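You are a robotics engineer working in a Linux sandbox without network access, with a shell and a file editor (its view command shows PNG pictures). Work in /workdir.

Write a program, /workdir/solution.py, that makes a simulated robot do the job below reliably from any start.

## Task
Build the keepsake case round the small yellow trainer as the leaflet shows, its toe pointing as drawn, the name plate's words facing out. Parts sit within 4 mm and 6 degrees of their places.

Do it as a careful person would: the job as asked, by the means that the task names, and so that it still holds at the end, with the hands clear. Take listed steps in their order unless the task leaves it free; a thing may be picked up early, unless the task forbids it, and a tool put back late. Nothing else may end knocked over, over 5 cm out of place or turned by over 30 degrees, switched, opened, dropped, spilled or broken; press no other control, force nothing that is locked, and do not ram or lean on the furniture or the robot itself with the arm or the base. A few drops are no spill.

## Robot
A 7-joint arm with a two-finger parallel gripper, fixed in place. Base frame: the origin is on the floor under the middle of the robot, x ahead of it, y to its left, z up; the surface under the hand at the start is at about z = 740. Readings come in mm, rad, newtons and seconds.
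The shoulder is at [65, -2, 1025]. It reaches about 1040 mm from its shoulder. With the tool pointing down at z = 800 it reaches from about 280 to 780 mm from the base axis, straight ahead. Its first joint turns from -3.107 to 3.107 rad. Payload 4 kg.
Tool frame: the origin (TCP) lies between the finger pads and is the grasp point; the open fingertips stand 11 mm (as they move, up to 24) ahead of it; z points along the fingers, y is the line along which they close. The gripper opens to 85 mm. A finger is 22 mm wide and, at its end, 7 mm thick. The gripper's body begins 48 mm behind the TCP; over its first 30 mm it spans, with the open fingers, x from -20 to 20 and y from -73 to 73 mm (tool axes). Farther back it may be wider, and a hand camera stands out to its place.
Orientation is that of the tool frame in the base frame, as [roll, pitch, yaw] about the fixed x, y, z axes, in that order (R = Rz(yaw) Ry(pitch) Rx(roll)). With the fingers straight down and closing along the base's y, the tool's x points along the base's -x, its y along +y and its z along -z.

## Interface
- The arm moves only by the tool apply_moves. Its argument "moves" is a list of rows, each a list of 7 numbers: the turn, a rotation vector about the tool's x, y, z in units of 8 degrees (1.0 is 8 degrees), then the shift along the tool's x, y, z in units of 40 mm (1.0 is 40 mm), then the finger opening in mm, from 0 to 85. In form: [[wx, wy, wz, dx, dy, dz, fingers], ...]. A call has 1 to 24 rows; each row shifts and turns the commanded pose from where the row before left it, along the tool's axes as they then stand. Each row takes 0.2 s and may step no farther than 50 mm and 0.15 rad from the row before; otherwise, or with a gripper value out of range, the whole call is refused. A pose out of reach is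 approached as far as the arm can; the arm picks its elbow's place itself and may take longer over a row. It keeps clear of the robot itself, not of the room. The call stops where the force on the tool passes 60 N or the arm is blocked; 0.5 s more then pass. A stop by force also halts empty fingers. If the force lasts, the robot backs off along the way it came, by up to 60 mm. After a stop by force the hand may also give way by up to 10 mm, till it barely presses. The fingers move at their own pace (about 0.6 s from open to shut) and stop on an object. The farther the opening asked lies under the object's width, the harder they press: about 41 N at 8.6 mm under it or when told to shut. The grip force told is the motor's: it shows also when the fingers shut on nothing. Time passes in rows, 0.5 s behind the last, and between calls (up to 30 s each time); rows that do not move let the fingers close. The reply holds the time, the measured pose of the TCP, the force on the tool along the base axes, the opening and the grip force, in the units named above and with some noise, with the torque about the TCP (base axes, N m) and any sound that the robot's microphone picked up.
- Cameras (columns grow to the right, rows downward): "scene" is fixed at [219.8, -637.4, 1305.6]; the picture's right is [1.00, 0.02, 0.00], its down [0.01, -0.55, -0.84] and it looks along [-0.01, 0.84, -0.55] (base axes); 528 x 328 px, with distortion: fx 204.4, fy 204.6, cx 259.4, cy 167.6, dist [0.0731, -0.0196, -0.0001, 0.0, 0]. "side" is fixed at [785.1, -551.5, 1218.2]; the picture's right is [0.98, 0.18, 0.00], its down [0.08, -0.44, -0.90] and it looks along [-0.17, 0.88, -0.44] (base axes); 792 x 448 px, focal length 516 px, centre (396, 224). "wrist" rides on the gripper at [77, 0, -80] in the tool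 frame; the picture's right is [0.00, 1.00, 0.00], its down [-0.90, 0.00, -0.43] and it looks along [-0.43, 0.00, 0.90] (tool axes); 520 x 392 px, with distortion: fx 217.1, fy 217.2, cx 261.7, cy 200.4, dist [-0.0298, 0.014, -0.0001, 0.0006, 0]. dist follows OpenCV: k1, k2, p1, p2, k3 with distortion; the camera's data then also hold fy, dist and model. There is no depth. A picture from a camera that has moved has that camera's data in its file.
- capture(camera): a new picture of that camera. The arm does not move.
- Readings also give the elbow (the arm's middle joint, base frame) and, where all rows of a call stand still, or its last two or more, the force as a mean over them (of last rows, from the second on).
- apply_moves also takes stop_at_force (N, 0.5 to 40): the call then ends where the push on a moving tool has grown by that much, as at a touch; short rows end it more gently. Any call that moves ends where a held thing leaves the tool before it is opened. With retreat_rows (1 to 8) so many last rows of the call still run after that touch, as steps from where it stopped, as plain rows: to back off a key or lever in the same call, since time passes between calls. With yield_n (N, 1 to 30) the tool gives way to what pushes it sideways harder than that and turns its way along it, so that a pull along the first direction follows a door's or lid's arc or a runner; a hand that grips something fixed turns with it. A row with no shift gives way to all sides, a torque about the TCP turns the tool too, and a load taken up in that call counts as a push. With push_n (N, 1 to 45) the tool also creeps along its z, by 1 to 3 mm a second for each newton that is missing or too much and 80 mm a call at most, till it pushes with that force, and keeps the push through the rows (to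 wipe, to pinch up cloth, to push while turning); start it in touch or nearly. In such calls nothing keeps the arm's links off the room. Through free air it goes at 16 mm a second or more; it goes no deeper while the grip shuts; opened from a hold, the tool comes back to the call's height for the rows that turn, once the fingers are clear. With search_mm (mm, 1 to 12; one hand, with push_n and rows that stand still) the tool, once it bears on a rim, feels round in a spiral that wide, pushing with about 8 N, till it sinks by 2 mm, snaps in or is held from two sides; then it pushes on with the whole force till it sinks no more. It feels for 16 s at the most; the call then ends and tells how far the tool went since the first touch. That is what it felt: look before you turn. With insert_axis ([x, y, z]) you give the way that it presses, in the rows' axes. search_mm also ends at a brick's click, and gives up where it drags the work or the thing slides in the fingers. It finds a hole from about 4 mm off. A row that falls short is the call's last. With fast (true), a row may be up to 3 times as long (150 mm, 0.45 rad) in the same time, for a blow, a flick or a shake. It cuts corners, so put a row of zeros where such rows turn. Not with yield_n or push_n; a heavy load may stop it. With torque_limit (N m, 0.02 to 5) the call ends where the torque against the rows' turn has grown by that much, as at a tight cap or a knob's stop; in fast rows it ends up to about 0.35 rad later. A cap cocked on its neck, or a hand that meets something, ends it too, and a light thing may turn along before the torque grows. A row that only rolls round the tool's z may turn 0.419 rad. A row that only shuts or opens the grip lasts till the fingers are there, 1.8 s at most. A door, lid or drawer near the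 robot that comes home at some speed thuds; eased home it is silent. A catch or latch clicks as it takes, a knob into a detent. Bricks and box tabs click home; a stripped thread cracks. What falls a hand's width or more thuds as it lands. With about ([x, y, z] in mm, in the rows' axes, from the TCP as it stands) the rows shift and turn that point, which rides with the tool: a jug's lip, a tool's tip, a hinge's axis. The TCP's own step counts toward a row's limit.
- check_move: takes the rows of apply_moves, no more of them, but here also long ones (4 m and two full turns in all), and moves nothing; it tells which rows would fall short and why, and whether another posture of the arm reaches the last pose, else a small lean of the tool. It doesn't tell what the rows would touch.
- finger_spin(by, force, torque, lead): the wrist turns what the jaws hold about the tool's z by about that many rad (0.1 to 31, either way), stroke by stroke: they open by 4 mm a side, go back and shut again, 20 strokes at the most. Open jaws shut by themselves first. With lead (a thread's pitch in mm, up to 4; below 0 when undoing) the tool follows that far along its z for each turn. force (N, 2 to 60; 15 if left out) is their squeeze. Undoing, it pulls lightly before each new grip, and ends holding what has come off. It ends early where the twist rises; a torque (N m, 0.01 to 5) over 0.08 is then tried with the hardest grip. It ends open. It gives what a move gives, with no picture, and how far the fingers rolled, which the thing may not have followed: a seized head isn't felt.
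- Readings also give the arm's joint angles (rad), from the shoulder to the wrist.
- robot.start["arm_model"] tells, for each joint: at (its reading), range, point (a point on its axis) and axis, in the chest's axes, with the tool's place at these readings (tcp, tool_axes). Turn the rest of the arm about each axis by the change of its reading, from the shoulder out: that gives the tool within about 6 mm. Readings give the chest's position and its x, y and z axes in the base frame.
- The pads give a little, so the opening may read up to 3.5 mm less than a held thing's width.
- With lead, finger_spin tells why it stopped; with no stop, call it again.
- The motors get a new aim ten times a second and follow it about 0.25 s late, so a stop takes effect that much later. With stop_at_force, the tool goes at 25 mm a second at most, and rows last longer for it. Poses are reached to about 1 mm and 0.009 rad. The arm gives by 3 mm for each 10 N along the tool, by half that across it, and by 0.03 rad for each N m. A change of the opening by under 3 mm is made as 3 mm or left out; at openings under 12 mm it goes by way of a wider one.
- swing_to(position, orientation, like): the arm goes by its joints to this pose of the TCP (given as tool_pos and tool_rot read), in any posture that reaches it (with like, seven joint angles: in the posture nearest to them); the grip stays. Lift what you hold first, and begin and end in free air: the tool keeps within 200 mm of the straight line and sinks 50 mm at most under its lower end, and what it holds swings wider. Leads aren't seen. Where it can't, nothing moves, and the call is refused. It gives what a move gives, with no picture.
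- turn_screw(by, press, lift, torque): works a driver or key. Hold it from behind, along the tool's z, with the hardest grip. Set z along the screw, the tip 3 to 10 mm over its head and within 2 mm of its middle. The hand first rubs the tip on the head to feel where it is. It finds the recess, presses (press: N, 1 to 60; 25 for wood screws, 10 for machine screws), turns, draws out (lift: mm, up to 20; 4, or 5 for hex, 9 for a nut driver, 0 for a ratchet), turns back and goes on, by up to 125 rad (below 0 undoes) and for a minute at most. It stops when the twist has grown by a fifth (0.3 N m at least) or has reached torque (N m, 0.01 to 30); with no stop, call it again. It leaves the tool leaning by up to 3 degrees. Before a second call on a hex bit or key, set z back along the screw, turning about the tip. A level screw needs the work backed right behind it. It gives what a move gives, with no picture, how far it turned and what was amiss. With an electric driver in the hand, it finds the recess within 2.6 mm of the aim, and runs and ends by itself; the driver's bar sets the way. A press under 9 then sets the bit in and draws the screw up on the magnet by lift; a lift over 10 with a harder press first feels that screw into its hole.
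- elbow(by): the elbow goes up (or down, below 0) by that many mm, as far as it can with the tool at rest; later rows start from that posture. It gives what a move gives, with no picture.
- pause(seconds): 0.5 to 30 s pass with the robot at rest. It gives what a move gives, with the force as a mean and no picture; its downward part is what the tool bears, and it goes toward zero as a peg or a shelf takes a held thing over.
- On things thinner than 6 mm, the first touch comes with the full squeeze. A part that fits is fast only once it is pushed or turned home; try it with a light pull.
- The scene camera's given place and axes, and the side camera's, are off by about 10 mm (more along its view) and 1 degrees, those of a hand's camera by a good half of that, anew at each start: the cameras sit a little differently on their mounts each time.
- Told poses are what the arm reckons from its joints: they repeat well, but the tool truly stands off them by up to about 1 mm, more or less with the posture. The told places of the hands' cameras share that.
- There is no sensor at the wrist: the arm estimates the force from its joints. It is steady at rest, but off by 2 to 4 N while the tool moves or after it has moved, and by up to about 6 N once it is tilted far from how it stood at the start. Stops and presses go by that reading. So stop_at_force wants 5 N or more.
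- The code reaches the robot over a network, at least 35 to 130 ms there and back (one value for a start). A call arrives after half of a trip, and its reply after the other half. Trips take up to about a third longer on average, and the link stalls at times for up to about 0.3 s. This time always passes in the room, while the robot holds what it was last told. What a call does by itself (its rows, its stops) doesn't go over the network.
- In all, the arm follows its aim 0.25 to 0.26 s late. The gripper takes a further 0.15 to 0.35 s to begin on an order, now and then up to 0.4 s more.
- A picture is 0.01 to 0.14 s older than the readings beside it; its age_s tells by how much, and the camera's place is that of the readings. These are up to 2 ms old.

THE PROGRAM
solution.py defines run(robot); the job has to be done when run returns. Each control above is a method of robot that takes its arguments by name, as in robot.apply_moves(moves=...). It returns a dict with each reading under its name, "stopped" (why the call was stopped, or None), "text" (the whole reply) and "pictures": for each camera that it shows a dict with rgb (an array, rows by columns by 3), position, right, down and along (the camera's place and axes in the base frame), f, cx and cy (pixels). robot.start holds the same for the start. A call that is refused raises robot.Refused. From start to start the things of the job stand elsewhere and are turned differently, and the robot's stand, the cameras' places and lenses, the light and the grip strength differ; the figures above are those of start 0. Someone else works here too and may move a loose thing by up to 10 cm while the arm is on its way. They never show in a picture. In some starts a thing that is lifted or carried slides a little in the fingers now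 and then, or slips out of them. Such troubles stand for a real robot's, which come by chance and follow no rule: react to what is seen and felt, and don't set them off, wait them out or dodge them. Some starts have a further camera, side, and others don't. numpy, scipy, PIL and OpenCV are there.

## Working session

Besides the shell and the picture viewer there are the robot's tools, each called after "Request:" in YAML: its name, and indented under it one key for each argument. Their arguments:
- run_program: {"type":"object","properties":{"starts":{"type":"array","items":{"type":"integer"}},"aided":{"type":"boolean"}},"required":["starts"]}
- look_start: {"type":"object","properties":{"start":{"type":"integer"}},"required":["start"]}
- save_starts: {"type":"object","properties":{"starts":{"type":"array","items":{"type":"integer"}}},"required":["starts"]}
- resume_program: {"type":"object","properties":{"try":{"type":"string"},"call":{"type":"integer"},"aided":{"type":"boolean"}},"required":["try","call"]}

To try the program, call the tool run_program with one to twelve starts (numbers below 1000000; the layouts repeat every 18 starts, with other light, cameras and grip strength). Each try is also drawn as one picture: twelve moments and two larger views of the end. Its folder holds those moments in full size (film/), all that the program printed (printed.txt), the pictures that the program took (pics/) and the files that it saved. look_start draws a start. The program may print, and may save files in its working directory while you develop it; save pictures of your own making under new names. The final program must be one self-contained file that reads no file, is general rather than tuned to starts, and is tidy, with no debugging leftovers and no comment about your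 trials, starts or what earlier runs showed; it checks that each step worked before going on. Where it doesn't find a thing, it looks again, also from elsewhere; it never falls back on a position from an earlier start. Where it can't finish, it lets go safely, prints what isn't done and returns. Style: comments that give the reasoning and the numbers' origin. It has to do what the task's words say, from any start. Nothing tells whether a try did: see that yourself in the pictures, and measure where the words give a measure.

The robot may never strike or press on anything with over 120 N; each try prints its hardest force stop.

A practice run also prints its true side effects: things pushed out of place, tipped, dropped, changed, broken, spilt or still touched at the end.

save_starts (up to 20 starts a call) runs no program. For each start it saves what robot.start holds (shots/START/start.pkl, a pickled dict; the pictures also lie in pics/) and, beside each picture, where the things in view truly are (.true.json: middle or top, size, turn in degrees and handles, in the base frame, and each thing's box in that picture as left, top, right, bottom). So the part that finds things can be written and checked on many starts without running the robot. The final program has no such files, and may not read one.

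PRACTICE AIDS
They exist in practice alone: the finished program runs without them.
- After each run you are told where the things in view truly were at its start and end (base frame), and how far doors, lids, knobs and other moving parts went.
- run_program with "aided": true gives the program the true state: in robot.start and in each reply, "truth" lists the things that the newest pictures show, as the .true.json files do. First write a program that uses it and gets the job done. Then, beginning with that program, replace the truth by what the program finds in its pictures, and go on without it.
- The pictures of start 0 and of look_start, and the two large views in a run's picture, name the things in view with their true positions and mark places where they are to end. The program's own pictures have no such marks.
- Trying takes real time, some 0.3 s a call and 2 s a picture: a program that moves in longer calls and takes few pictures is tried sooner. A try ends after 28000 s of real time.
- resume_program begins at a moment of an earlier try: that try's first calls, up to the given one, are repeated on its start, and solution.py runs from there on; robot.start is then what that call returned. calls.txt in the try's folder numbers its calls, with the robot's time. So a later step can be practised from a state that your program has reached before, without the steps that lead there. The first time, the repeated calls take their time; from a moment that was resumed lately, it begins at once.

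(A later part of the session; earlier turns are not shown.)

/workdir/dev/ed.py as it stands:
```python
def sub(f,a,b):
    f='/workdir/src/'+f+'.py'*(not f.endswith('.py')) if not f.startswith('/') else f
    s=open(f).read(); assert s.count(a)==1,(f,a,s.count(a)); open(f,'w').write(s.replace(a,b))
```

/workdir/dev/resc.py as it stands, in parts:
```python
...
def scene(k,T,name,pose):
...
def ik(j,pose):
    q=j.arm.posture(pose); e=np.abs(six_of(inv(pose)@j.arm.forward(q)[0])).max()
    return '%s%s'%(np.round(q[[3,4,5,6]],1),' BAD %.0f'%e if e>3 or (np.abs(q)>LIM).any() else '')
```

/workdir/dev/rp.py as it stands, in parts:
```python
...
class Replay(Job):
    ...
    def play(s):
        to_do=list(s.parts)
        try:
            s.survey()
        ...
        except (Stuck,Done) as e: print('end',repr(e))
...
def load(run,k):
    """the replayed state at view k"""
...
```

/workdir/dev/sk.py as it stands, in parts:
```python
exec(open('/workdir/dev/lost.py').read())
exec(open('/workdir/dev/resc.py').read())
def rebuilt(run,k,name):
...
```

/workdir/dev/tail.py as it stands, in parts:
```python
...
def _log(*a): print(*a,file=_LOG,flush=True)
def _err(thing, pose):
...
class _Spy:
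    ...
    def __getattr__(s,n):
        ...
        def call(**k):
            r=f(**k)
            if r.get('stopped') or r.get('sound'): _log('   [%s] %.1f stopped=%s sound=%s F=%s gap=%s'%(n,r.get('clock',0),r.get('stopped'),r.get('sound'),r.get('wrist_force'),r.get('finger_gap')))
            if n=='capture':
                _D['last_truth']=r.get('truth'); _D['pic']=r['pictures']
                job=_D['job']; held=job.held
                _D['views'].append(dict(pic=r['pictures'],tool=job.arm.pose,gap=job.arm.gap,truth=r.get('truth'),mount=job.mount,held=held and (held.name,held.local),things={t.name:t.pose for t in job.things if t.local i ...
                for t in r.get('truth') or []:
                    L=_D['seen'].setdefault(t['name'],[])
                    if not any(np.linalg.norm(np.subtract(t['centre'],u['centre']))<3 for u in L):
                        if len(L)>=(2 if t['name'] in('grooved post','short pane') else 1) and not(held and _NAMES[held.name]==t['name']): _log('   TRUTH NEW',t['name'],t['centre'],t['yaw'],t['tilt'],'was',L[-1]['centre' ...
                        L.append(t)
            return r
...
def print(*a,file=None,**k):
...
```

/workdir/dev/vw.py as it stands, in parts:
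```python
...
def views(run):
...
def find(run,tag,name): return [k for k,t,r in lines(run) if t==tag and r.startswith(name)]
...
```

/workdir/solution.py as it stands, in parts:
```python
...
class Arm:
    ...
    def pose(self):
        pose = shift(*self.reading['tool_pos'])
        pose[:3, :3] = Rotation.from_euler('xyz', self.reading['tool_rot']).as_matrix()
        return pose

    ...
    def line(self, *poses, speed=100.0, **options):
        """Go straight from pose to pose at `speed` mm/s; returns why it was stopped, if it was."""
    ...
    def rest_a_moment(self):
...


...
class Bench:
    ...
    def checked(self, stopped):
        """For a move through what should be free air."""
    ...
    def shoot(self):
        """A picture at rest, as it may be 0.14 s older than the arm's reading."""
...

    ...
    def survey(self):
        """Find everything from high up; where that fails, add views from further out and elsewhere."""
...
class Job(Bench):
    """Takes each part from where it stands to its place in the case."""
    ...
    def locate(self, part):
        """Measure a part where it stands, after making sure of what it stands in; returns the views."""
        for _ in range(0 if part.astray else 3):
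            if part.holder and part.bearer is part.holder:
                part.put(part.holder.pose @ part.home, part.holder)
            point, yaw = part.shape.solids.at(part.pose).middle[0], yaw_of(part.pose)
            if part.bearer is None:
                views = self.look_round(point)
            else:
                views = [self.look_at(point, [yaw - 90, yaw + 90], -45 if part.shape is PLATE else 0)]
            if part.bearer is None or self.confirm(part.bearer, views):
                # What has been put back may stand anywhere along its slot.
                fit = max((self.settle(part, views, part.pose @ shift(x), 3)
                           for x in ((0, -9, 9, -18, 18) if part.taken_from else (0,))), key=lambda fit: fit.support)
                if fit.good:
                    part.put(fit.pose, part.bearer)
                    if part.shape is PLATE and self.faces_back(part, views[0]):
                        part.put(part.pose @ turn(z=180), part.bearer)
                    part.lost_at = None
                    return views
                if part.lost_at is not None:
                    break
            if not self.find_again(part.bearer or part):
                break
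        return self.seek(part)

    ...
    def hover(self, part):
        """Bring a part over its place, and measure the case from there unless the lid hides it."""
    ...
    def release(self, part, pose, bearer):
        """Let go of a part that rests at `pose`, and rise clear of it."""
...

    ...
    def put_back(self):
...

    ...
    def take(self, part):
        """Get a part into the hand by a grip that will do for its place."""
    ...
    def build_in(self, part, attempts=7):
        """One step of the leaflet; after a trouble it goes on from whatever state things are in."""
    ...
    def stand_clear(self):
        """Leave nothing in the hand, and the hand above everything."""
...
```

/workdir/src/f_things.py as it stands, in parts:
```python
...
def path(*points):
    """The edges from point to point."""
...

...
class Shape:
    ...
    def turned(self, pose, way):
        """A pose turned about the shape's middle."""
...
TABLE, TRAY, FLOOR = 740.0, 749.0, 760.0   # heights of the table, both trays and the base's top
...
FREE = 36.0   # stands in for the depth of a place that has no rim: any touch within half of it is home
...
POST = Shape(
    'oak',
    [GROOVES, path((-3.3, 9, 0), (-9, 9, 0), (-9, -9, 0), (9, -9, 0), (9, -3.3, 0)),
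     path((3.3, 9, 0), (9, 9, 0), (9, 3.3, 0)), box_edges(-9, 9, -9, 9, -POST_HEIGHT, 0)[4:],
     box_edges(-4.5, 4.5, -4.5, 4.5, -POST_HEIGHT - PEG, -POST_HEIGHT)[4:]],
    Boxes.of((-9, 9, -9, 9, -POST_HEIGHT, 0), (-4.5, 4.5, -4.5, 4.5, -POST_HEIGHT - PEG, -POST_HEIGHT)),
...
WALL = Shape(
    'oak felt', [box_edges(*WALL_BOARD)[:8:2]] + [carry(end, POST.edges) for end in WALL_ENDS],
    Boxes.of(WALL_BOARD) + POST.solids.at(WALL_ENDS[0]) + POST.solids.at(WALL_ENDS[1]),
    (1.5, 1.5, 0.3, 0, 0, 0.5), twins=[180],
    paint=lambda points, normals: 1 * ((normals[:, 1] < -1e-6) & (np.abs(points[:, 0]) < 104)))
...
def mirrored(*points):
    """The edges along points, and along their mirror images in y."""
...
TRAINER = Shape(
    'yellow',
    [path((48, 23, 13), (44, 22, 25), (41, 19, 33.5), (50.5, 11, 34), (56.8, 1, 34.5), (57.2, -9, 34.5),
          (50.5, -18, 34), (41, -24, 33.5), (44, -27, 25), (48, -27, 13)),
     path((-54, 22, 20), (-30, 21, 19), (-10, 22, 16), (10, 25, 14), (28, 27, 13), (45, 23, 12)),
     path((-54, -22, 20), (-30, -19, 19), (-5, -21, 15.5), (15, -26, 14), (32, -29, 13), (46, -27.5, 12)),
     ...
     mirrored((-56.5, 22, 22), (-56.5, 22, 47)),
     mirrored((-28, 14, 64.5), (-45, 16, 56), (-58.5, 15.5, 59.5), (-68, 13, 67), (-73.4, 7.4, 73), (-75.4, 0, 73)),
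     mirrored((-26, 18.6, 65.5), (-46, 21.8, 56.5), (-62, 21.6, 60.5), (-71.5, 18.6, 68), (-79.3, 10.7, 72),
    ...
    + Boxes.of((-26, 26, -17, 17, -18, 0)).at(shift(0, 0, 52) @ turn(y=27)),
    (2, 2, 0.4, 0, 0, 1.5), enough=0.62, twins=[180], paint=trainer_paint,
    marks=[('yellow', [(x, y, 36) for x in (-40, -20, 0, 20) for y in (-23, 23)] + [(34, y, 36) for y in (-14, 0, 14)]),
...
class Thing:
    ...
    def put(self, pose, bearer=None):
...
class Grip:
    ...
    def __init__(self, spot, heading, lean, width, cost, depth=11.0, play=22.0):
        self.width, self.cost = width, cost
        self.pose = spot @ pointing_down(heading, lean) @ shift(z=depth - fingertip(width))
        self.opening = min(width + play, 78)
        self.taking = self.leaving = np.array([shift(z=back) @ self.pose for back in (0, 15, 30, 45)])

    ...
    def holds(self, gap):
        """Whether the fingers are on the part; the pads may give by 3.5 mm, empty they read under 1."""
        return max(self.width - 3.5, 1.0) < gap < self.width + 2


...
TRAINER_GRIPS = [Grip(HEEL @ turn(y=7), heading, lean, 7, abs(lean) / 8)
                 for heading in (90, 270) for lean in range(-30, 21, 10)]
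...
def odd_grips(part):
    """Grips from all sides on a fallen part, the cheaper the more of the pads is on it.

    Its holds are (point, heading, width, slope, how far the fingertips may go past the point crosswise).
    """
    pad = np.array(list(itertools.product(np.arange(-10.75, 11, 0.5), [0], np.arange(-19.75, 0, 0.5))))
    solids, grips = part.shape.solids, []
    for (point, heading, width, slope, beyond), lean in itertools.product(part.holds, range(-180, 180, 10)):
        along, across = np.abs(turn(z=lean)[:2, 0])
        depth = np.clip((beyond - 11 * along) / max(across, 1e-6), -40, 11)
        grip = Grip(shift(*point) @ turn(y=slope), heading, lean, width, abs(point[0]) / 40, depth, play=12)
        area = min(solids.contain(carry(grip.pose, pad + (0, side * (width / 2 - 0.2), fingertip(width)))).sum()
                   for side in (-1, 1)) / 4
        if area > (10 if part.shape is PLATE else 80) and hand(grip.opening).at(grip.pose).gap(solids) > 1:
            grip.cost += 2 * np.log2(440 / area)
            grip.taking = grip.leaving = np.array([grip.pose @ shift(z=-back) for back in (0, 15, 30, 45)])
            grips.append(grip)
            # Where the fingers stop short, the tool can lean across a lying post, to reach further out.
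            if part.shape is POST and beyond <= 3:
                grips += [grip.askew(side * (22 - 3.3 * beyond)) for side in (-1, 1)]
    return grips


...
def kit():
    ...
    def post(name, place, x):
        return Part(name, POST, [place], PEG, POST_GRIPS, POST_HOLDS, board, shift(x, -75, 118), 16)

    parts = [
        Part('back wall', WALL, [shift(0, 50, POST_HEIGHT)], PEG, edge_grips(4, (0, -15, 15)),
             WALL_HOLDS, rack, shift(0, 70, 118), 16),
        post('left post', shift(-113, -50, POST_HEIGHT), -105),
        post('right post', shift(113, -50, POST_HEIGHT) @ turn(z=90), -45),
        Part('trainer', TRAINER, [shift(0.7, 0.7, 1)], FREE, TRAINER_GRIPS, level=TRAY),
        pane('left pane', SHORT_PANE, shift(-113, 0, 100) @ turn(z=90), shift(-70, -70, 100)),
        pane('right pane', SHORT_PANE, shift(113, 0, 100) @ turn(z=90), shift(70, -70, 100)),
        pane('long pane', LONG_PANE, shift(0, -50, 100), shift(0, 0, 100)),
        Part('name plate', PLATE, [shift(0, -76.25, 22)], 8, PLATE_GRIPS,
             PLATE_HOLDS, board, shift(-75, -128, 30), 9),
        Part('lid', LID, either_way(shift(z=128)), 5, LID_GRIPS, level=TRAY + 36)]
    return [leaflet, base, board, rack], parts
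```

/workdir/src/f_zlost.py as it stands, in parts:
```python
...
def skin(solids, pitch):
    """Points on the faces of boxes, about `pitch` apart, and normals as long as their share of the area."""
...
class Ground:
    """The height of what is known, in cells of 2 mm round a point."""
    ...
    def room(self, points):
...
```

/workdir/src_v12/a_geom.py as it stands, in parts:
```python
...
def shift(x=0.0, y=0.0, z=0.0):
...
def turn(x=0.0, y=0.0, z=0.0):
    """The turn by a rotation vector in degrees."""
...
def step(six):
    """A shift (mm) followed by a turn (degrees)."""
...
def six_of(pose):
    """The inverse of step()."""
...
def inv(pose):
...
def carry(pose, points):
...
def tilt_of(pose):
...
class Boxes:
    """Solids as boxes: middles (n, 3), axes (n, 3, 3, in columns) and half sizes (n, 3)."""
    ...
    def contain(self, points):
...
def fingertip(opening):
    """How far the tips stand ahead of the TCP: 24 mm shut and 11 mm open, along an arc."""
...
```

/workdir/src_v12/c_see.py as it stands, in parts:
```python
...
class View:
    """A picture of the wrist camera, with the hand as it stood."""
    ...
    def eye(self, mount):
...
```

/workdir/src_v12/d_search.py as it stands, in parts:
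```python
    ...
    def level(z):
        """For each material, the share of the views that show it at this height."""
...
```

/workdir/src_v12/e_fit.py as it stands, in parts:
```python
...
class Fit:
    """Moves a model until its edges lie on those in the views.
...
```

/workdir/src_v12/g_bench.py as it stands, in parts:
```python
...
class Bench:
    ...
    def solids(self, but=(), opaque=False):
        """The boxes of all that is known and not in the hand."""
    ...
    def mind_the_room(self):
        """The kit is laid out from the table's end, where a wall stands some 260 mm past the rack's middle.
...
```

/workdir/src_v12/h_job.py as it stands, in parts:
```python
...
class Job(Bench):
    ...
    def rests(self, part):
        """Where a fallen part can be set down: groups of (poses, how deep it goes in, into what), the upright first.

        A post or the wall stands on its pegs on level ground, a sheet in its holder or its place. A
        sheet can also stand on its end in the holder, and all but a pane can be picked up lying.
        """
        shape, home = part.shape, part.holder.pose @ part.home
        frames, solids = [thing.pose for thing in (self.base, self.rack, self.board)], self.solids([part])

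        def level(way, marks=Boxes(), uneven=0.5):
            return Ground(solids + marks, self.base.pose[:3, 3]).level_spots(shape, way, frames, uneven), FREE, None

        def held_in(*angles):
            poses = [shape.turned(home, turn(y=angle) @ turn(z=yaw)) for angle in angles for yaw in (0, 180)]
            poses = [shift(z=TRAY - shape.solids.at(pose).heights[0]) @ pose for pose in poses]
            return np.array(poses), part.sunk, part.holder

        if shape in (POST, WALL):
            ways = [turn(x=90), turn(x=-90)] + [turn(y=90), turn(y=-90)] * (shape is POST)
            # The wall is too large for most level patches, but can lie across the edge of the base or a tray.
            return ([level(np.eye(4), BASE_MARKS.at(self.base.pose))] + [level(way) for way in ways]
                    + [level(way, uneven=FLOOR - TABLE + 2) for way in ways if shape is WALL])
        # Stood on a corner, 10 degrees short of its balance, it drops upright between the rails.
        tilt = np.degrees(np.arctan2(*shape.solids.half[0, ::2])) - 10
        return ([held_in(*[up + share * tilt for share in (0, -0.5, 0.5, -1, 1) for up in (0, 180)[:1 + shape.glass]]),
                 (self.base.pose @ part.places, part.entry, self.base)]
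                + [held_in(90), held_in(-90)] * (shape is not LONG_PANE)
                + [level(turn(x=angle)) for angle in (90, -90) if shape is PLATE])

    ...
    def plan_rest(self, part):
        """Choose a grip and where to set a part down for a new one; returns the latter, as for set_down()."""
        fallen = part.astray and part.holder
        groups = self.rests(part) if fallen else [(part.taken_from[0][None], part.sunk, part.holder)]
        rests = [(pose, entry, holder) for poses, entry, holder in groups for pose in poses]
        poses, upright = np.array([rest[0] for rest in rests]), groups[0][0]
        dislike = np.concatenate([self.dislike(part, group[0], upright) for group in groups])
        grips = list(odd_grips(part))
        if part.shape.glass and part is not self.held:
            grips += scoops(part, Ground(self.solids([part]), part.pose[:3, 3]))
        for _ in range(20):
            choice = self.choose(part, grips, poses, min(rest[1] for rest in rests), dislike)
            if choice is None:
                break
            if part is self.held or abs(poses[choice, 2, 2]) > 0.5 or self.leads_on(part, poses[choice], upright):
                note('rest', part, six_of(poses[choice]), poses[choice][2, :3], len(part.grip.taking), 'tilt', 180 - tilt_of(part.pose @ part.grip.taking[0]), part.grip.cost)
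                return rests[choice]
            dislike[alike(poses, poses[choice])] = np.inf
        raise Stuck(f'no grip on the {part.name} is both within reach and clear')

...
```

```bash
cd /workdir && python3 - <<'E'
s=open('/workdir/src/f_things.py').read()
a=s.index("    [path((48, 23, 13)"); b=s.index("     mirrored((-28, 14")
new='''    [path((-55.6, 22.4, 47), (-56, 22.5, 21), (-31, 21, 18.5), (-11, 22, 14), (10, 26, 13.7), (28, 27, 13),
          (47, 24, 12.3), (43, 22.5, 25), (37.3, 21.3, 34), (50.5, 11.4, 34), (57, 0.3, 34.5), (57.3, -8.3, 34.5),
          (51, -18, 34), (37.5, -24.6, 34), (43.5, -26.7, 25), (48.5, -28.6, 12.6), (32, -28.6, 13), (15, -26.4, 13.5),
          (-6, -20, 13.7), (-29.4, -19, 18), (-56, -22.2, 20.3), (-55.7, -22, 47)),
     mirrored((-22, 13, 65), (-21, 20.5, 64), (0, 19.5, 53), (16, 18.5, 44.5), (22, 16, 41), (23, 8, 41)),
'''
open('/workdir/src/f_things.py','w').write(s[:a]+new+s[b:])
E
cat > /tmp/a11.py <<'E'
exec(open('/workdir/dev/vw.py').read())
def note(*a): pass
S=pickle.load(open('/tmp/shoe2.pkl','rb')); rng=np.random.default_rng(3); R=[]
for i in rng.choice(len(S),150,replace=False):
    s=S[i]; v=View(s['pic'],s['tool'],s['gap']); m=s['mount']; oth=Boxes(*s['oth']); p=s['pose']
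    def fit(q): return Fit(TRAINER.edges,TRAINER.solids,q,oth,[v],m,q,TRAINER.spread,hunt=3)
    f=fit(p@step((*rng.normal(size=2)*1.5,0,0,0,rng.normal()*1.5))); e=six_of(inv(p)@f.pose)
    R.append((p[2,3]>755,len(f.hits),f.support,f.weakest,*e[[0,1,5]],fit(p@turn(z=180)).support,fit(p@shift(*turn(z=rng.uniform(0,360))[:2,0]*14)).support))
R=np.array(R); R=R[R[:,1]>60]
for k in (0,1): print(k,(R[:,0]==k).sum()); print(np.percentile(R[R[:,0]==k][:,1:],[0,3,10,50,90,100],axis=0))
E
python3 /tmp/a11.py; cat > /tmp/a12.py <<'E'
exec(open('/workdir/dev/rp.py').read())
j=Replay('038_start124',40).play()
E
python3 /tmp/a12.py | grep -E "trainer|end"
```

```text
0 60
[[142.     0.76   0.67  -1.52  -0.95  -0.56   0.19   0.24]
 [161.78   0.76   0.75  -0.92  -0.65  -0.48   0.22   0.28]
 [174.9    0.81   0.79  -0.55  -0.45  -0.25   0.26   0.33]
 [195.     0.88   0.87   0.11   0.32   0.14   0.36   0.45]
 [209.1    0.93   0.93   0.82   0.97   0.44   0.53   0.56]
 [224.     0.96   0.96   1.13   1.55   0.54   0.59   0.63]]
1 77
[[ 63.     0.61   0.33  -0.95  -1.21  -1.24   0.16   0.3 ]
 [ 77.24   0.72   0.58  -0.69  -0.94  -0.74   0.21   0.37]
 [119.8    0.73   0.7   -0.51  -0.61  -0.55   0.29   0.4 ]
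 [203.     0.86   0.84   0.17   0.1    0.05   0.44   0.49]
 [205.     0.9    0.89   0.8    0.72   0.47   0.53   0.6 ]
 [208.     0.96   0.95   1.58   1.97   0.88   0.66   0.67]]
  v3 survey: trainer [747. 151.  49.] 0.85
  v7 twins: trainer [0.8, 0.25]
  v7 settled: trainer {sup 0.80/0.77 n1020 d [ 0.1 -0.2 -0.1  0.   0.   0.1]}
  v24 twins: trainer [0.83, 0.35]
  v24 located: trainer {sup 0.83/0.83 n409 d [ 0.   0.  -0.2  0.   0.  -0. ]}
  v24 plan: trainer 1.3 7 1 [ -74.93    0.     67.82 -123.66 -123.66    7.56]
  v25 before the grip: trainer {sup 0.83/0.83 n590 d [ 0.1 -0.1  0.4  0.   0.   0. ]} {sup 0.81/0.81 n181 d [ 0.1 -0.1 -0.   0.   0.  -0. ]}
  v26 gripped: trainer 7 {sup 0.41/0.11 n139 d [-4.  -0.9  9.8  0.6  1.5 -0.7]}
  v26 plan: trainer 0.9 1 1 [ -74.93    0.     67.82 -123.66 -123.66    7.56]
  v27 hover: trainer
  v28 in hand: trainer {sup 0.76/0.76 n116 d [-0.6 -0.4 -1.1 -0.1  1.4  0.6]}
  v29 placed: trainer {sup 0.81/0.79 n203 d [ 0.5  1.5 -0.   0.   0.  -0.2]} [ 0.54  1.55 -0.04  0.    0.   -0.17]
  v37 review: trainer {sup 0.75/0.73 n671 d [ 0.5  1.5 -0.1  0.   0.  -0.2]}
end Done()
```

```bash
cd /workdir && cat dev/resc.py | head -60; python3 - <<'E'
exec(open('/workdir/dev/ed.py').read())
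sub('f_things',"enough=0.62, twins=[180], paint=trainer_paint","enough=0.68, twins=[180], paint=trainer_paint")
E
sed -n '/^class Grip/,/^def edge_grips/p' src/f_things.py | head -5; grep -n "holds" src/*.py
```

```text
exec(open('/workdir/dev/vw.py').read())
OUT=[]
def note(*a): OUT.append(a)
class Fake:
    def __init__(s,k): s.start=pickle.load(open(f'/workdir/shots/{k%18}/start.pkl','rb'))
def scene(k,T,name,pose):
    j=Job(Fake(k))
    for t in j.things:
        if t.name in T: t.put(T[t.name])
    for p in j.parts:
        if p.name==name: break
        p.put(j.base.pose@p.places[0],j.base)
    for p in j.parts[j.parts.index(p)+1:]:
        if p.holder: p.put(p.holder.pose@p.home,p.holder)
    part=next(p for p in j.parts if p.name==name); part.put(pose); part.astray=True
    part.put(Ground(j.solids([part]),pose[:3,3]).snapped(part.shape,pose))
    return j,part
def fallen(pat='.'):
    for n in sorted(f[-7:-4] for f in glob.glob('/workdir/dev/F0*.pkl')):
        F=pickle.load(open('/workdir/dev/F%s.pkl'%n,'rb')); P=pickle.load(open('/workdir/dev/P%s.pkl'%n,'rb'))
        for (r,name),p in F.items():
            if re.search(pat,r+' '+name) and name!='trainer': yield r,name,*scene(int(r[9:]),P[r,name][2],name,p)
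LIM=np.array([3.054,2.199,3.054,2.53,3.054,2.042,3.054])
def ik(j,pose):
    q=j.arm.posture(pose); e=np.abs(six_of(inv(pose)@j.arm.forward(q)[0])).max()
    return '%s%s'%(np.round(q[[3,4,5,6]],1),' BAD %.0f'%e if e>3 or (np.abs(q)>LIM).any() else '')
class Grip:
    """The tool's pose on a part, for a `spot` of the part that is to lie `depth` behind the tips.

    `taking` and `leaving` are the open hand's poses from the grip outwards, for a part that has fallen.
    """
src/b_arm.py:7:    # The wrist joint lies 309.5 mm behind the TCP. The arm holds it 265 (folded) to 735 mm
src/f_things.py:140:# The rack holds the wall and the panes, the board the posts and the plate; the trainer stands on it.
src/f_things.py:191:    `grips` are for when it stands, `holds` as for odd_grips().
src/f_things.py:194:    def __init__(self, name, shape, places, entry, grips, holds=(), holder=None, home=None, sunk=FREE, level=None):
src/f_things.py:196:        self.places, self.entry, self.grips, self.holds = places, entry, grips, holds
src/f_things.py:229:    def holds(self, gap):
src/f_things.py:259:    Its holds are (point, heading, width, slope, how far the fingertips may go past the point crosswise).
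src/f_things.py:263:    for (point, heading, width, slope, beyond), lean in itertools.product(part.holds, range(-180, 180, 10)):
src/f_things.py:335:def face_holds(xs, zs):
src/f_things.py:346:PLATE_HOLDS = (face_holds((-24, 0, 24), (-3, -15, -27))
src/f_things.py:363:        holds = face_holds(np.linspace(-1, 1, 5) * (shape.solids.half[0, 0] - 12), (-12, -50, -88))
src/f_things.py:364:        return Part(name, shape, either_way(place), POST_HEIGHT, edge_grips(3, (0, -15, 15)), holds, rack, home, 18)
src/g_bench.py:28:        """The hand with what it holds, in the tool frame."""
src/g_bench.py:94:        if held and ('left the tool' in (stopped or '') or not held.grip.holds(self.arm.gap)):
src/h_job.py:242:        if not grip.holds(gap):
src/h_job.py:434:            if part.astray and part.holds:
```

```bash
cd /workdir && python3 - <<'E'
exec(open('/workdir/dev/ed.py').read())
sub('f_things',"""        self.width, self.cost = width, cost
""","""        self.width, self.cost, self.doubt = width, cost, 2.0
""")
sub('f_things',"""        return max(self.width - 3.5, 1.0) < gap < self.width + 2
""","""        return max(self.width - 1.5 - self.doubt, 1.0) < gap < self.width + self.doubt
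""")
sub('f_things',"""        area = min(solids.contain(carry(grip.pose, pad + (0, side * (width / 2 - 0.2), fingertip(width)))).sum()
                   for side in (-1, 1)) / 4
""","""        areas = [solids.contain(carry(grip.pose, pad + (0, side * (width / 2 - 0.2), fingertip(width)))).sum() / 4
                 for side in (-1, 1)]
        area = min(areas)
        if part.shape is TRAINER:   # of which only the sole is flat
            area, grip.doubt, grip.opening = max(areas), 9.0, width + 18
""")
sub('f_things',"""PLATE_HOLDS = (""","""# On its side, the trainer is taken between the sole and the collar or the forefoot's top.
TRAINER_HOLDS = [((x, 0, top / 2), heading, top, 90, beyond)
                 for x, top, beyond in ((-46, 60, -3), (42, 38, 4)) for heading in (90, 270)]
PLATE_HOLDS = (""")
sub('f_things',"FREE, TRAINER_GRIPS, level=TRAY)","FREE, TRAINER_GRIPS, TRAINER_HOLDS, level=TRAY)")
sub('h_job',"""        shape, home = part.shape, part.holder.pose @ part.home
        frames, solids""","""        shape = part.shape
        frames, solids""")
sub('h_job',"""            poses = [shape.turned(home, turn(y=angle) @ turn(z=yaw)) for angle in angles for yaw in (0, 180)]
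""","""            home = part.holder.pose @ part.home
            poses = [shape.turned(home, turn(y=angle) @ turn(z=yaw)) for angle in angles for yaw in (0, 180)]
""")
sub('h_job',"""        if shape in (POST, WALL):
            ways""","""        if shape is TRAINER:
            # With a finger under its sole, it is set on the sole's edge, 10 degrees short of its balance.
            tilts = (0,) if part is self.held and part.grip in part.grips else (-42, -35, 35, 42)
            edges = [shift(y=-25 * np.sign(tilt)) for tilt in tilts]
            spots = level(np.eye(4))[0][::3]
            return [(np.concatenate([spots @ edge @ turn(x=tilt) @ inv(edge) for tilt, edge in zip(tilts, edges)]),
                     FREE, None)]
        if shape in (POST, WALL):
            ways""")
sub('h_job',"fallen = part.astray and part.holder","fallen = part.astray and part.holds")
E
cat > /tmp/a13.py <<'E'
exec(open('/workdir/dev/resc.py').read())
rng=np.random.default_rng(0); res=[]
for run in ('034_start100','034_start101','034_start103','034_start104','034_start107','034_start108','034_start110'):
    V=views(run); k=find(run,'gripped','trainer')[0]; T=V[k-1].d['things']
    for n in range(4):
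        for _ in range(100):
            s=rng.uniform(0,.8); xy=T['trainer'][:2,3]*(1-s)+T['base'][:2,3]*s+rng.normal(size=2)*50
            pose=shift(*xy,0)@turn(z=rng.uniform(0,360))@turn(x=rng.choice([-96,96]))@inv(TRAINER.middle)
            j,part=scene(int(run[9:]),T,'trainer',pose); g=Ground(j.solids([part]),pose[:3,3]); pts=carry(pose,skin(TRAINER.solids,6)[0])
            pose=shift(z=-g.room(pts).min())@pose
            if (pose@TRAINER.middle)[2,3]<790: break
        part.put(pose); j.mind_the_room(); t0=time.time()
        try:
            r=j.plan_rest(part); print(run,six_of(inv(T['base'])@pose@TRAINER.middle)[:3].round(),'-> tilt %.0f'%tilt_of(r[0]),'w',part.grip.width,'pick tilt %.0f'%(180-tilt_of(pose@part.grip.pose)),'put tilt %.0f'%(180-tilt_of(r[0]@part.grip.pose)),r[0][:3,3].round(),ik(j,r[0]@part.grip.pose),'%.0fs'%(time.time()-t0))
        except Stuck as e: print(run,six_of(inv(T['base'])@pose@TRAINER.middle)[:3].round(),e,'%.0fs'%(time.time()-t0))
print(len(odd_grips(part)))
E
timeout 550 python3 /tmp/a13.py
```

```text
034_start100 [-116.   19.   25.] no grip on the trainer is both within reach and clear 1s
034_start100 [-152.  135.   12.] -> tilt 42 w 38 pick tilt 12 put tilt 49 [402. 410. 757.] [ 1.5 -1.1  1.   1. ] 1s
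034_start100 [-153.  128.   12.] -> tilt 42 w 38 pick tilt 12 put tilt 49 [402. 410. 757.] [ 1.5 -1.1  1.   1. ] 1s
034_start100 [-180.   96.   17.] -> tilt 42 w 60 pick tilt 31 put tilt 55 [460. 458. 757.] [ 1.6 -1.5  0.9  1.3] 0s
034_start101 [ -7. -60.  25.] -> tilt 42 w 60 pick tilt 6 put tilt 48 [519. 195. 757.] [ 2.   1.2  0.9 -1.2] 1s
034_start101 [  99. -203.   14.] -> tilt 42 w 60 pick tilt 6 put tilt 48 [519. 195. 757.] [ 2.   1.2  0.9 -1.2] 1s
034_start101 [  35. -291.   26.] -> tilt 42 w 60 pick tilt 6 put tilt 48 [509. 255. 757.] [ 1.3 -0.6  1.4  1. ] 1s
034_start101 [  53. -170.   12.] -> tilt 42 w 60 pick tilt 6 put tilt 48 [519. 195. 757.] [ 2.   1.2  0.9 -1.2] 1s
034_start103 [261.  92.  22.] -> tilt 42 w 60 pick tilt 40 put tilt 59 [324. 399. 757.] [ 2.3  1.2 -1.1  1.2] 1s
034_start103 [275. 119.  22.] -> tilt 42 w 60 pick tilt 31 put tilt 55 [626. 478. 757.] [ 0.7  0.1  1.  -2.7] 1s
034_start103 [149. 110.  12.] -> tilt 42 w 60 pick tilt 31 put tilt 55 [626. 478. 757.] [0.7 1.1 1.2 0.1] 1s
034_start103 [181. 138.  12.] no grip on the trainer is both within reach and clear 1s
034_start104 [   1. -139.   24.] -> tilt 42 w 60 pick tilt 12 put tilt 49 [604. 144. 757.] [ 0.8 -0.7  1.6  0.9] 1s
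034_start104 [  81. -198.   14.] -> tilt 42 w 60 pick tilt 12 put tilt 49 [604. 144. 757.] [ 0.8 -0.7  1.6  0.9] 1s
034_start104 [  64. -120.   23.] -> tilt 42 w 60 pick tilt 12 put tilt 49 [604. 144. 757.] [ 0.8 -0.7  1.6  0.9] 1s
034_start104 [123. -93.  21.] -> tilt 42 w 60 pick tilt 6 put tilt 48 [563. 112. 757.] [ 1.3 -0.6  1.4 -2.1] 1s
034_start107 [-95. 286.  12.] -> tilt 42 w 60 pick tilt 6 put tilt 48 [546. 163. 757.] [ 1.2 -0.6  1.5  1. ] 1s
034_start107 [-100.  239.   12.] -> tilt 42 w 60 pick tilt 6 put tilt 48 [546. 163. 757.] [ 1.2 -0.6  1.5  1. ] 2s
034_start107 [ 56. 239.  26.] -> tilt 42 w 60 pick tilt 6 put tilt 48 [546. 163. 757.] [ 1.2 -0.6  1.5  1. ] 1s
034_start107 [-116.  199.   14.] -> tilt 42 w 60 pick tilt 6 put tilt 48 [570. 164. 757.] [ 1.1 -0.8  1.4  0.7] 1s
034_start108 [-155.  211.   17.] -> tilt 42 w 60 pick tilt 12 put tilt 49 [559. 206. 757.] [ 0.9 -0.7  1.5  0.6] 1s
034_start108 [-69. 195.  25.] -> tilt 42 w 60 pick tilt 6 put tilt 48 [552. 177. 757.] [ 2.2 -1.9  0.8  1.4] 1s
034_start108 [-207.  100.   13.] -> tilt 42 w 60 pick tilt 21 put tilt 51 [563. 188. 757.] [ 1.7 -1.3  0.9  1.2] 1s
034_start108 [-134.  103.   12.] -> tilt 42 w 60 pick tilt 12 put tilt 49 [559. 206. 757.] [ 0.9 -0.7  1.5  0.6] 1s
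034_start110 [   1. -162.   18.] -> tilt 42 w 60 pick tilt 21 put tilt 51 [577. 291. 777.] [ 0.9 -0.8  1.5  0.9] 0s
034_start110 [  28. -222.   10.] -> tilt 42 w 60 pick tilt 31 put tilt 55 [707. 297. 757.] [ 0.9 -1.1  1.1  0.9] 1s
034_start110 [  0. -55.  25.] -> tilt 42 w 38 pick tilt 12 put tilt 49 [694. 237. 757.] [ 1.4  1.4  0.7 -0.8] 1s
034_start110 [ -49. -399.   30.] -> tilt 42 w 60 pick tilt 40 put tilt 59 [723. 265. 757.] [ 1.7 -0.4 -0.7  1.2] 0s
88
```

```bash
cd /workdir && cat > dev/exp_tq.py <<'E'

def _tq(job,part,place,tag):
    r=job.arm.reading; R=place[:3,:3]
    _log('TQ',tag,'h %.1f'%(part.pose[2,3]-place[2,3]),'F',np.array(r['wrist_force'])@R,'T',np.array(r['ft_torque'])@R,r['stopped'] and 'stopped')
def _pane_exp(job,part,sign):
    arm=job.arm; job.take(part); job.hover(part); place=job.base.pose@part.place
    def go(dx,h,speed=8): arm.line(shift(z=h)@place@shift(dx)@inv(part.local),speed=speed,stop_at_force=9); job.checked(None)
    def look(tag):
        job.shoot(); _log('TQ look',tag,_err(part,part.pose))
    for dx,hs in ((6*sign,(110,107,104,101,98)),(-6*sign,(110,107,104,101,98)),(6*sign,(95,))):
        go(dx,113,15); arm.rest_a_moment(); _tq(job,part,place,'%s dx %d rest'%(part.name,dx))
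        for h in hs:
            go(dx,h); _tq(job,part,place,'  moved')
            if arm.reading['stopped']: break
        arm.rest_a_moment(); _tq(job,part,place,'  rest')
        go(dx,120,15); look(dx)
    go(0,113,15); arm.rest_a_moment(); _tq(job,part,place,'%s dx 0 rest'%part.name)
    for h in (110,107,104,101,98,95,90,80,60,40,20,-3):
        go(0,h,8 if h>85 else 20); _tq(job,part,place,'  moved')
        if arm.reading['stopped']: break
    look('end')
    if part.pose[2,3]-place[2,3]<30: job.release(part,place,job.base); look('released')
    else: job.put_back(); look('put back')
def _run(robot):
    job=Job(robot); job.survey()
    rng=np.random.default_rng(int(abs(robot.start['tool_pos'][0]*1000)))
    _armed['trainer']=[rng.uniform(.05,.7) if rng.random()>.25 else -rng.uniform(.5,1)]
    for part in job.parts[:4]:
        try: job.build_in(part); print('IN',part.name)
        except Stuck as t:
            print('STUCK',part.name,t); job.stand_clear(); part.lost_at=None
            if job.held or part.shape is not TRAINER: return
    if rng.random()<.75:
        for part in (job.parts[4],job.parts[6]):
            try: _pane_exp(job,part,rng.choice([-1,1]))
            except Stuck as t: print('STUCK',part.name,t); break
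    job.stand_clear()
E
cat src/[a-z]_*.py dev/tail.py dev/drop.py dev/exp_tq.py > solution.py; python3 -m py_compile solution.py
```

```text
(no output)
```

Request:
run_program:
  starts: [1,5,10,11,12,13,9,6]
  aided: true

```text
start 1: the program ran to its end; ended at 446 s after 187 calls; force stops 0; side effects: none; picture: runs/039_start1/film.png
truly, at the start (base frame, mm): oak case base middle [448.0, 219.0, 750.0], turned 22.0 degrees; case back wall middle [228.0, 447.0, 809.0], turned 49.0 degrees; grooved post middle [543.0, -5.0, 809.0], turned -37.0 degrees; grooved post middle [591.0, -41.0, 809.0], turned -37.0 degrees; small yellow trainer middle [646.0, 81.0, 785.0], turned 53.0 degrees; short pane middle [286.0, 303.0, 799.0], turned 49.0 degrees; short pane middle [378.0, 408.0, 799.0], turned 49.0 degrees; long pane middle [279.0, 402.0, 799.0], turned 49.0 degrees; name plate middle [535.0, -65.0, 764.0], turned -37.0 degrees; oak case lid middle [805.0, -52.0, 767.0], turned 11.0 degrees; pane rack middle [281.0, 400.0, 753.0], turned -41.0 degrees; leaflet middle [665.0, 410.0, 873.0], turned -47.0 degrees; case lid board middle [672.0, -8.0, 752.0], turned -37.0 degrees
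truly, at the end (base frame, mm): oak case base middle [448.0, 219.0, 750.0], turned 22.0 degrees; case back wall middle [425.0, 275.0, 804.0], turned 22.0 degrees; grooved post middle [358.0, 140.0, 804.0], turned 22.0 degrees; grooved post middle [568.0, 224.0, 804.0], turned 112.0 degrees; small yellow trainer middle [444.0, 228.0, 797.0], turned 22.0 degrees; short pane middle [286.0, 303.0, 799.0], turned 49.0 degrees; short pane middle [378.0, 408.0, 799.0], turned 49.0 degrees; long pane middle [279.0, 402.0, 799.0], turned 49.0 degrees; name plate middle [535.0, -65.0, 764.0], turned -37.0 degrees; oak case lid middle [805.0, -52.0, 767.0], turned 11.0 degrees; leaflet middle [665.0, 410.0, 873.0], turned -47.0 degrees; pane rack middle [281.0, 400.0, 753.0], turned -41.0 degrees; case lid board middle [672.0, -8.0, 752.0], turned -37.0 degrees
IN back wall
IN left post
IN right post
DROP trainer 0.46
slipped trainer
Trouble with the trainer: the trainer slipped out of the fingers.
IN trainer
cpu 74

start 5: the program ran to its end; ended at 436 s after 191 calls; force stops 0; side effects: none; picture: runs/039_start5/film.png
truly, at the start (base frame, mm): oak case base middle [474.0, 343.0, 750.0], turned 147.0 degrees; case back wall middle [258.0, 625.0, 809.0], turned 50.0 degrees; grooved post middle [608.0, 188.0, 809.0], turned -42.0 degrees; grooved post middle [652.0, 148.0, 809.0], turned -42.0 degrees; small yellow trainer middle [718.0, 263.0, 785.0], turned 48.0 degrees; short pane middle [318.0, 482.0, 799.0], turned 50.0 degrees; short pane middle [408.0, 589.0, 799.0], turned 50.0 degrees; long pane middle [310.0, 581.0, 799.0], turned 50.0 degrees; name plate middle [594.0, 129.0, 764.0], turned -42.0 degrees; oak case lid middle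 [806.0, 49.0, 767.0], turned -100.0 degrees; case lid board middle [736.0, 173.0, 752.0], turned -42.0 degrees
truly, at the end (base frame, mm): oak case base middle [474.0, 343.0, 750.0], turned 147.0 degrees; case back wall middle [442.0, 293.0, 804.0], turned 147.0 degrees; grooved post middle [591.0, 316.0, 804.0], turned 147.0 degrees; grooved post middle [401.0, 438.0, 804.0], turned -122.0 degrees; small yellow trainer middle [469.0, 335.0, 797.0], turned 147.0 degrees; short pane middle [318.0, 482.0, 799.0], turned 50.0 degrees; short pane middle [408.0, 589.0, 799.0], turned 50.0 degrees; long pane middle [310.0, 581.0, 799.0], turned 50.0 degrees; name plate middle [594.0, 129.0, 764.0], turned -42.0 degrees; oak case lid middle [806.0, 49.0, 767.0], turned -100.0 degrees; pane rack middle [311.0, 580.0, 753.0], turned -40.0 degrees; case lid board middle [736.0, 173.0, 752.0], turned -42.0 degrees; leaflet middle [707.0, 617.0, 873.0], turned -41.0 degrees
IN back wall
IN left post
IN right post
DROP trainer -0.75
slipped trainer
Trouble with the trainer: the trainer slipped out of the fingers.
IN trainer
cpu 68

start 10: the program ran to its end; ended at 722 s after 373 calls; force stops 0; side effects: none; picture: runs/039_start10/film.png
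truly, at the start (base frame, mm): oak case base middle [515.0, 301.0, 750.0], turned -152.0 degrees; case back wall middle [267.0, 556.0, 809.0], turned 46.0 degrees; grooved post middle [592.0, 132.0, 809.0], turned -42.0 degrees; grooved post middle [636.0, 92.0, 809.0], turned -42.0 degrees; small yellow trainer middle [702.0, 208.0, 785.0], turned 48.0 degrees; short pane middle [319.0, 410.0, 799.0], turned 46.0 degrees; short pane middle [416.0, 511.0, 799.0], turned 46.0 degrees; long pane middle [317.0, 509.0, 799.0], turned 46.0 degrees; name plate middle [578.0, 73.0, 764.0], turned -42.0 degrees; oak case lid middle [865.0, 72.0, 767.0], turned -14.0 degrees; pane rack middle [318.0, 508.0, 753.0], turned -44.0 degrees
truly, at the end (base frame, mm): oak case base middle [521.0, 296.0, 750.0], turned -161.0 degrees; case back wall middle [540.0, 238.0, 804.0], turned -161.0 degrees; grooved post middle [614.0, 370.0, 804.0], turned -161.0 degrees; grooved post middle [401.0, 296.0, 804.0], turned -73.0 degrees; small yellow trainer middle [524.0, 286.0, 797.0], turned -161.0 degrees; short pane middle [300.0, 381.0, 794.0], turned -45.0 degrees; short pane middle [417.0, 510.0, 799.0], turned 47.0 degrees; long pane middle [328.0, 515.0, 799.0], turned 47.0 degrees; name plate middle [578.0, 73.0, 764.0], turned -42.0 degrees; oak case lid middle [865.0, 72.0, 767.0], turned -14.0 degrees; pane rack middle [320.0, 505.0, 753.0], turned -43.0 degrees; leaflet middle [742.0, 497.0, 873.0], turned -48.0 degrees
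IN back wall
IN left post
IN right post
DROP trainer -0.99
slipped trainer
Trouble with the trainer: the trainer slipped out of the fingers.
IN trainer
cpu 77

start 11: the program ran to its end; ended at 676 s after 346 calls; force stops 0; side effects: none; picture: runs/039_start11/film.png
truly, at the start (base frame, mm): oak case base middle [336.0, 259.0, 750.0], turned 46.0 degrees; case back wall middle [162.0, 521.0, 809.0], turned 43.0 degrees; grooved post middle [485.0, 66.0, 809.0], turned -43.0 degrees; grooved post middle [529.0, 25.0, 809.0], turned -43.0 degrees; small yellow trainer middle [596.0, 140.0, 785.0], turned 47.0 degrees; short pane middle [206.0, 373.0, 799.0], turned 43.0 degrees; short pane middle [308.0, 468.0, 799.0], turned 43.0 degrees; long pane middle [209.0, 472.0, 799.0], turned 43.0 degrees; name plate middle [471.0, 7.0, 764.0], turned -43.0 degrees; oak case lid middle [740.0, -17.0, 767.0], turned 147.0 degrees; pane rack middle [210.0, 470.0, 753.0], turned -47.0 degrees
truly, at the end (base frame, mm): oak case base middle [336.0, 259.0, 750.0], turned 46.0 degrees; case back wall middle [293.0, 301.0, 804.0], turned 46.0 degrees; grooved post middle [286.0, 150.0, 804.0], turned 47.0 degrees; grooved post middle [443.0, 313.0, 804.0], turned 136.0 degrees; small yellow trainer middle [327.0, 266.0, 797.0], turned 46.0 degrees; short pane middle [250.0, 185.0, 810.0], turned -45.0 degrees; short pane middle [308.0, 468.0, 799.0], turned 43.0 degrees; long pane middle [221.0, 481.0, 799.0], turned 43.0 degrees; name plate middle [471.0, 7.0, 764.0], turned -43.0 degrees; oak case lid middle [740.0, -17.0, 767.0], turned 147.0 degrees; pane rack middle [210.0, 470.0, 753.0], turned -47.0 degrees; leaflet middle [602.0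, 508.0, 873.0], turned -49.0 degrees
IN back wall
IN left post
IN right post
DROP trainer -0.87
slipped trainer
Trouble with the trainer: the trainer slipped out of the fingers.
IN trainer
cpu 71

start 12: the program ran to its end; ended at 676 s after 347 calls; force stops 0; side effects: none; picture: runs/039_start12/film.png
truly, at the start (base frame, mm): oak case base middle [500.0, 302.0, 750.0], turned 48.0 degrees; case back wall middle [246.0, 567.0, 809.0], turned 45.0 degrees; grooved post middle [594.0, 128.0, 809.0], turned -50.0 degrees; grooved post middle [633.0, 82.0, 809.0], turned -50.0 degrees; small yellow trainer middle [714.0, 187.0, 785.0], turned 40.0 degrees; short pane middle [294.0, 420.0, 799.0], turned 45.0 degrees; short pane middle [393.0, 519.0, 799.0], turned 45.0 degrees; long pane middle [294.0, 519.0, 799.0], turned 45.0 degrees; name plate middle [573.0, 71.0, 764.0], turned -50.0 degrees; oak case lid middle [795.0, -21.0, 767.0], turned -46.0 degrees; pane rack middle [295.0, 518.0, 753.0], turned -45.0 degrees
truly, at the end (base frame, mm): oak case base middle [500.0, 301.0, 750.0], turned 48.0 degrees; case back wall middle [455.0, 342.0, 804.0], turned 48.0 degrees; grooved post middle [454.0, 191.0, 804.0], turned 50.0 degrees; grooved post middle [605.0, 359.0, 804.0], turned 138.0 degrees; small yellow trainer middle [492.0, 309.0, 797.0], turned 48.0 degrees; short pane middle [417.0, 224.0, 810.0], turned -42.0 degrees; short pane middle [393.0, 519.0, 799.0], turned 45.0 degrees; long pane middle [302.0, 527.0, 799.0], turned 45.0 degrees; name plate middle [573.0, 71.0, 764.0], turned -50.0 degrees; oak case lid middle [795.0, -21.0, 767.0], turned -46.0 degrees; pane rack middle [295.0, 518.0, 753.0],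 turned -45.0 degrees; leaflet middle [692.0, 570.0, 873.0], turned -43.0 degrees
IN back wall
IN left post
IN right post
DROP trainer 0.29
slipped trainer
Trouble with the trainer: the trainer slipped out of the fingers.
IN trainer
cpu 76

start 13: the program ran to its end; ended at 575 s after 307 calls; force stops 0; side effects: none; picture: runs/039_start13/film.png
truly, at the start (base frame, mm): oak case base middle [461.0, 404.0, 750.0], turned -51.0 degrees; case back wall middle [231.0, 684.0, 809.0], turned 36.0 degrees; grooved post middle [548.0, 217.0, 809.0], turned -43.0 degrees; grooved post middle [592.0, 176.0, 809.0], turned -43.0 degrees; small yellow trainer middle [659.0, 291.0, 785.0], turned 47.0 degrees; short pane middle [255.0, 531.0, 799.0], turned 36.0 degrees; short pane middle [368.0, 613.0, 799.0], turned 36.0 degrees; long pane middle [271.0, 629.0, 799.0], turned 36.0 degrees; name plate middle [534.0, 158.0, 764.0], turned -43.0 degrees; oak case lid middle [819.0, 144.0, 764.0], turned -94.0 degrees; case lid board middle [676.0, 201.0, 752.0], turned -43.0 degrees; pane rack middle [272.0, 627.0, 753.0], turned -54.0 degrees
truly, at the end (base frame, mm): oak case base middle [461.0, 404.0, 750.0], turned -51.0 degrees; case back wall middle [508.0, 442.0, 804.0], turned -51.0 degrees; grooved post middle [359.0, 467.0, 804.0], turned -51.0 degrees; grooved post middle [501.0, 291.0, 804.0], turned 39.0 degrees; small yellow trainer middle [558.0, 454.0, 786.0], turned -51.0 degrees; short pane middle [398.0, 498.0, 810.0], turned 39.0 degrees; short pane middle [368.0, 613.0, 799.0], turned 36.0 degrees; long pane middle [431.0, 379.0, 810.0], turned 129.0 degrees; name plate middle [534.0, 158.0, 764.0], turned -43.0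 degrees; oak case lid middle [819.0, 144.0, 764.0], turned -94.0 degrees; pane rack middle [272.0, 627.0, 753.0], turned -54.0 degrees; case lid board middle [676.0, 201.0, 752.0], turned -43.0 degrees; leaflet middle [706.0, 627.0, 873.0], turned -54.0 degrees
IN back wall
IN left post
IN right post
DROP trainer 0.62
slipped trainer
Trouble with the trainer: the trainer slipped out of the fingers.
STUCK trainer no grip on the trainer is both within reach and clear
cpu 73

start 9: the program ran to its end; ended at 798 s after 380 calls; force stops 0; side effects: none; picture: runs/039_start9/film.png
truly, at the start (base frame, mm): oak case base middle [434.0, 272.0, 750.0], turned -132.0 degrees; case back wall middle [231.0, 480.0, 809.0], turned 42.0 degrees; grooved post middle [539.0, 14.0, 809.0], turned -38.0 degrees; grooved post middle [586.0, -22.0, 809.0], turned -38.0 degrees; small yellow trainer middle [643.0, 98.0, 785.0], turned 52.0 degrees; short pane middle [271.0, 331.0, 799.0], turned 42.0 degrees; short pane middle [375.0, 424.0, 799.0], turned 42.0 degrees; long pane middle [276.0, 430.0, 799.0], turned 42.0 degrees; name plate middle [530.0, -46.0, 764.0], turned -38.0 degrees; oak case lid middle [777.0, -58.0, 767.0], turned -33.0 degrees; case lid board middle [668.0, 10.0, 752.0], turned -38.0 degrees; leaflet middle [701.0, 394.0, 873.0], turned -44.0 degrees
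truly, at the end (base frame, mm): oak case base middle [434.0, 273.0, 750.0], turned -132.0 degrees; case back wall middle [479.0, 232.0, 804.0], turned -132.0 degrees; grooved post middle [480.0, 383.0, 804.0], turned -132.0 degrees; grooved post middle [329.0, 215.0, 804.0], turned -42.0 degrees; small yellow trainer middle [443.0, 265.0, 797.0], turned -131.0 degrees; short pane middle [518.0, 350.0, 810.0], turned -42.0 degrees; short pane middle [375.0, 424.0, 799.0], turned 42.0 degrees; long pane middle [405.0, 300.0, 810.0], turned 48.0 degrees; name plate middle [530.0, -46.0, 764.0], turned -38.0 degrees; oak case lid middle [777.0, -58.0, 767.0], turned -33.0 degrees; pane rack middle [277.0, 428.0, 753.0], turned -48.0 degrees; leaflet middle [701.0, 394.0, 873.0], turned -44.0 degrees; case lid board middle [668.0, 10.0, 752.0], turned -38.0 degrees
IN back wall
IN left post
IN right post
DROP trainer 0.41
slipped trainer
Trouble with the trainer: the trainer slipped out of the fingers.
IN trainer
cpu 98

start 6: the program ran to its end; ended at 432 s after 189 calls; force stops 0; side effects: none; picture: runs/039_start6/film.png
truly, at the start (base frame, mm): oak case base middle [563.0, 262.0, 750.0], turned 55.0 degrees; case back wall middle [317.0, 520.0, 809.0], turned 45.0 degrees; grooved post middle [632.0, 79.0, 809.0], turned -45.0 degrees; grooved post middle [674.0, 37.0, 809.0], turned -45.0 degrees; small yellow trainer middle [745.0, 149.0, 785.0], turned 45.0 degrees; short pane middle [367.0, 373.0, 799.0], turned 45.0 degrees; short pane middle [465.0, 473.0, 799.0], turned 45.0 degrees; long pane middle [366.0, 472.0, 799.0], turned 45.0 degrees; name plate middle [615.0, 20.0, 764.0], turned -45.0 degrees; oak case lid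 middle [837.0, -66.0, 765.0], turned 18.0 degrees
truly, at the end (base frame, mm): oak case base middle [563.0, 262.0, 750.0], turned 55.0 degrees; case back wall middle [514.0, 297.0, 804.0], turned 55.0 degrees; grooved post middle [530.0, 147.0, 804.0], turned 55.0 degrees; grooved post middle [660.0, 331.0, 804.0], turned 145.0 degrees; small yellow trainer middle [554.0, 268.0, 797.0], turned 55.0 degrees; short pane middle [367.0, 373.0, 799.0], turned 45.0 degrees; short pane middle [465.0, 473.0, 799.0], turned 45.0 degrees; long pane middle [366.0, 472.0, 799.0], turned 45.0 degrees; name plate middle [615.0, 20.0, 764.0], turned -45.0 degrees; oak case lid middle [837.0, -66.0, 765.0], turned 18.0 degrees; pane rack middle [367.0, 471.0, 753.0], turned -45.0 degrees; leaflet middle [715.0, 533.0, 873.0], turned -49.0 degrees; case lid board middle [759.0, 58.0, 752.0], turned -45.0 degrees
IN back wall
IN left post
IN right post
DROP trainer -0.8
slipped trainer
Trouble with the trainer: the trainer slipped out of the fingers.
IN trainer
cpu 70
```

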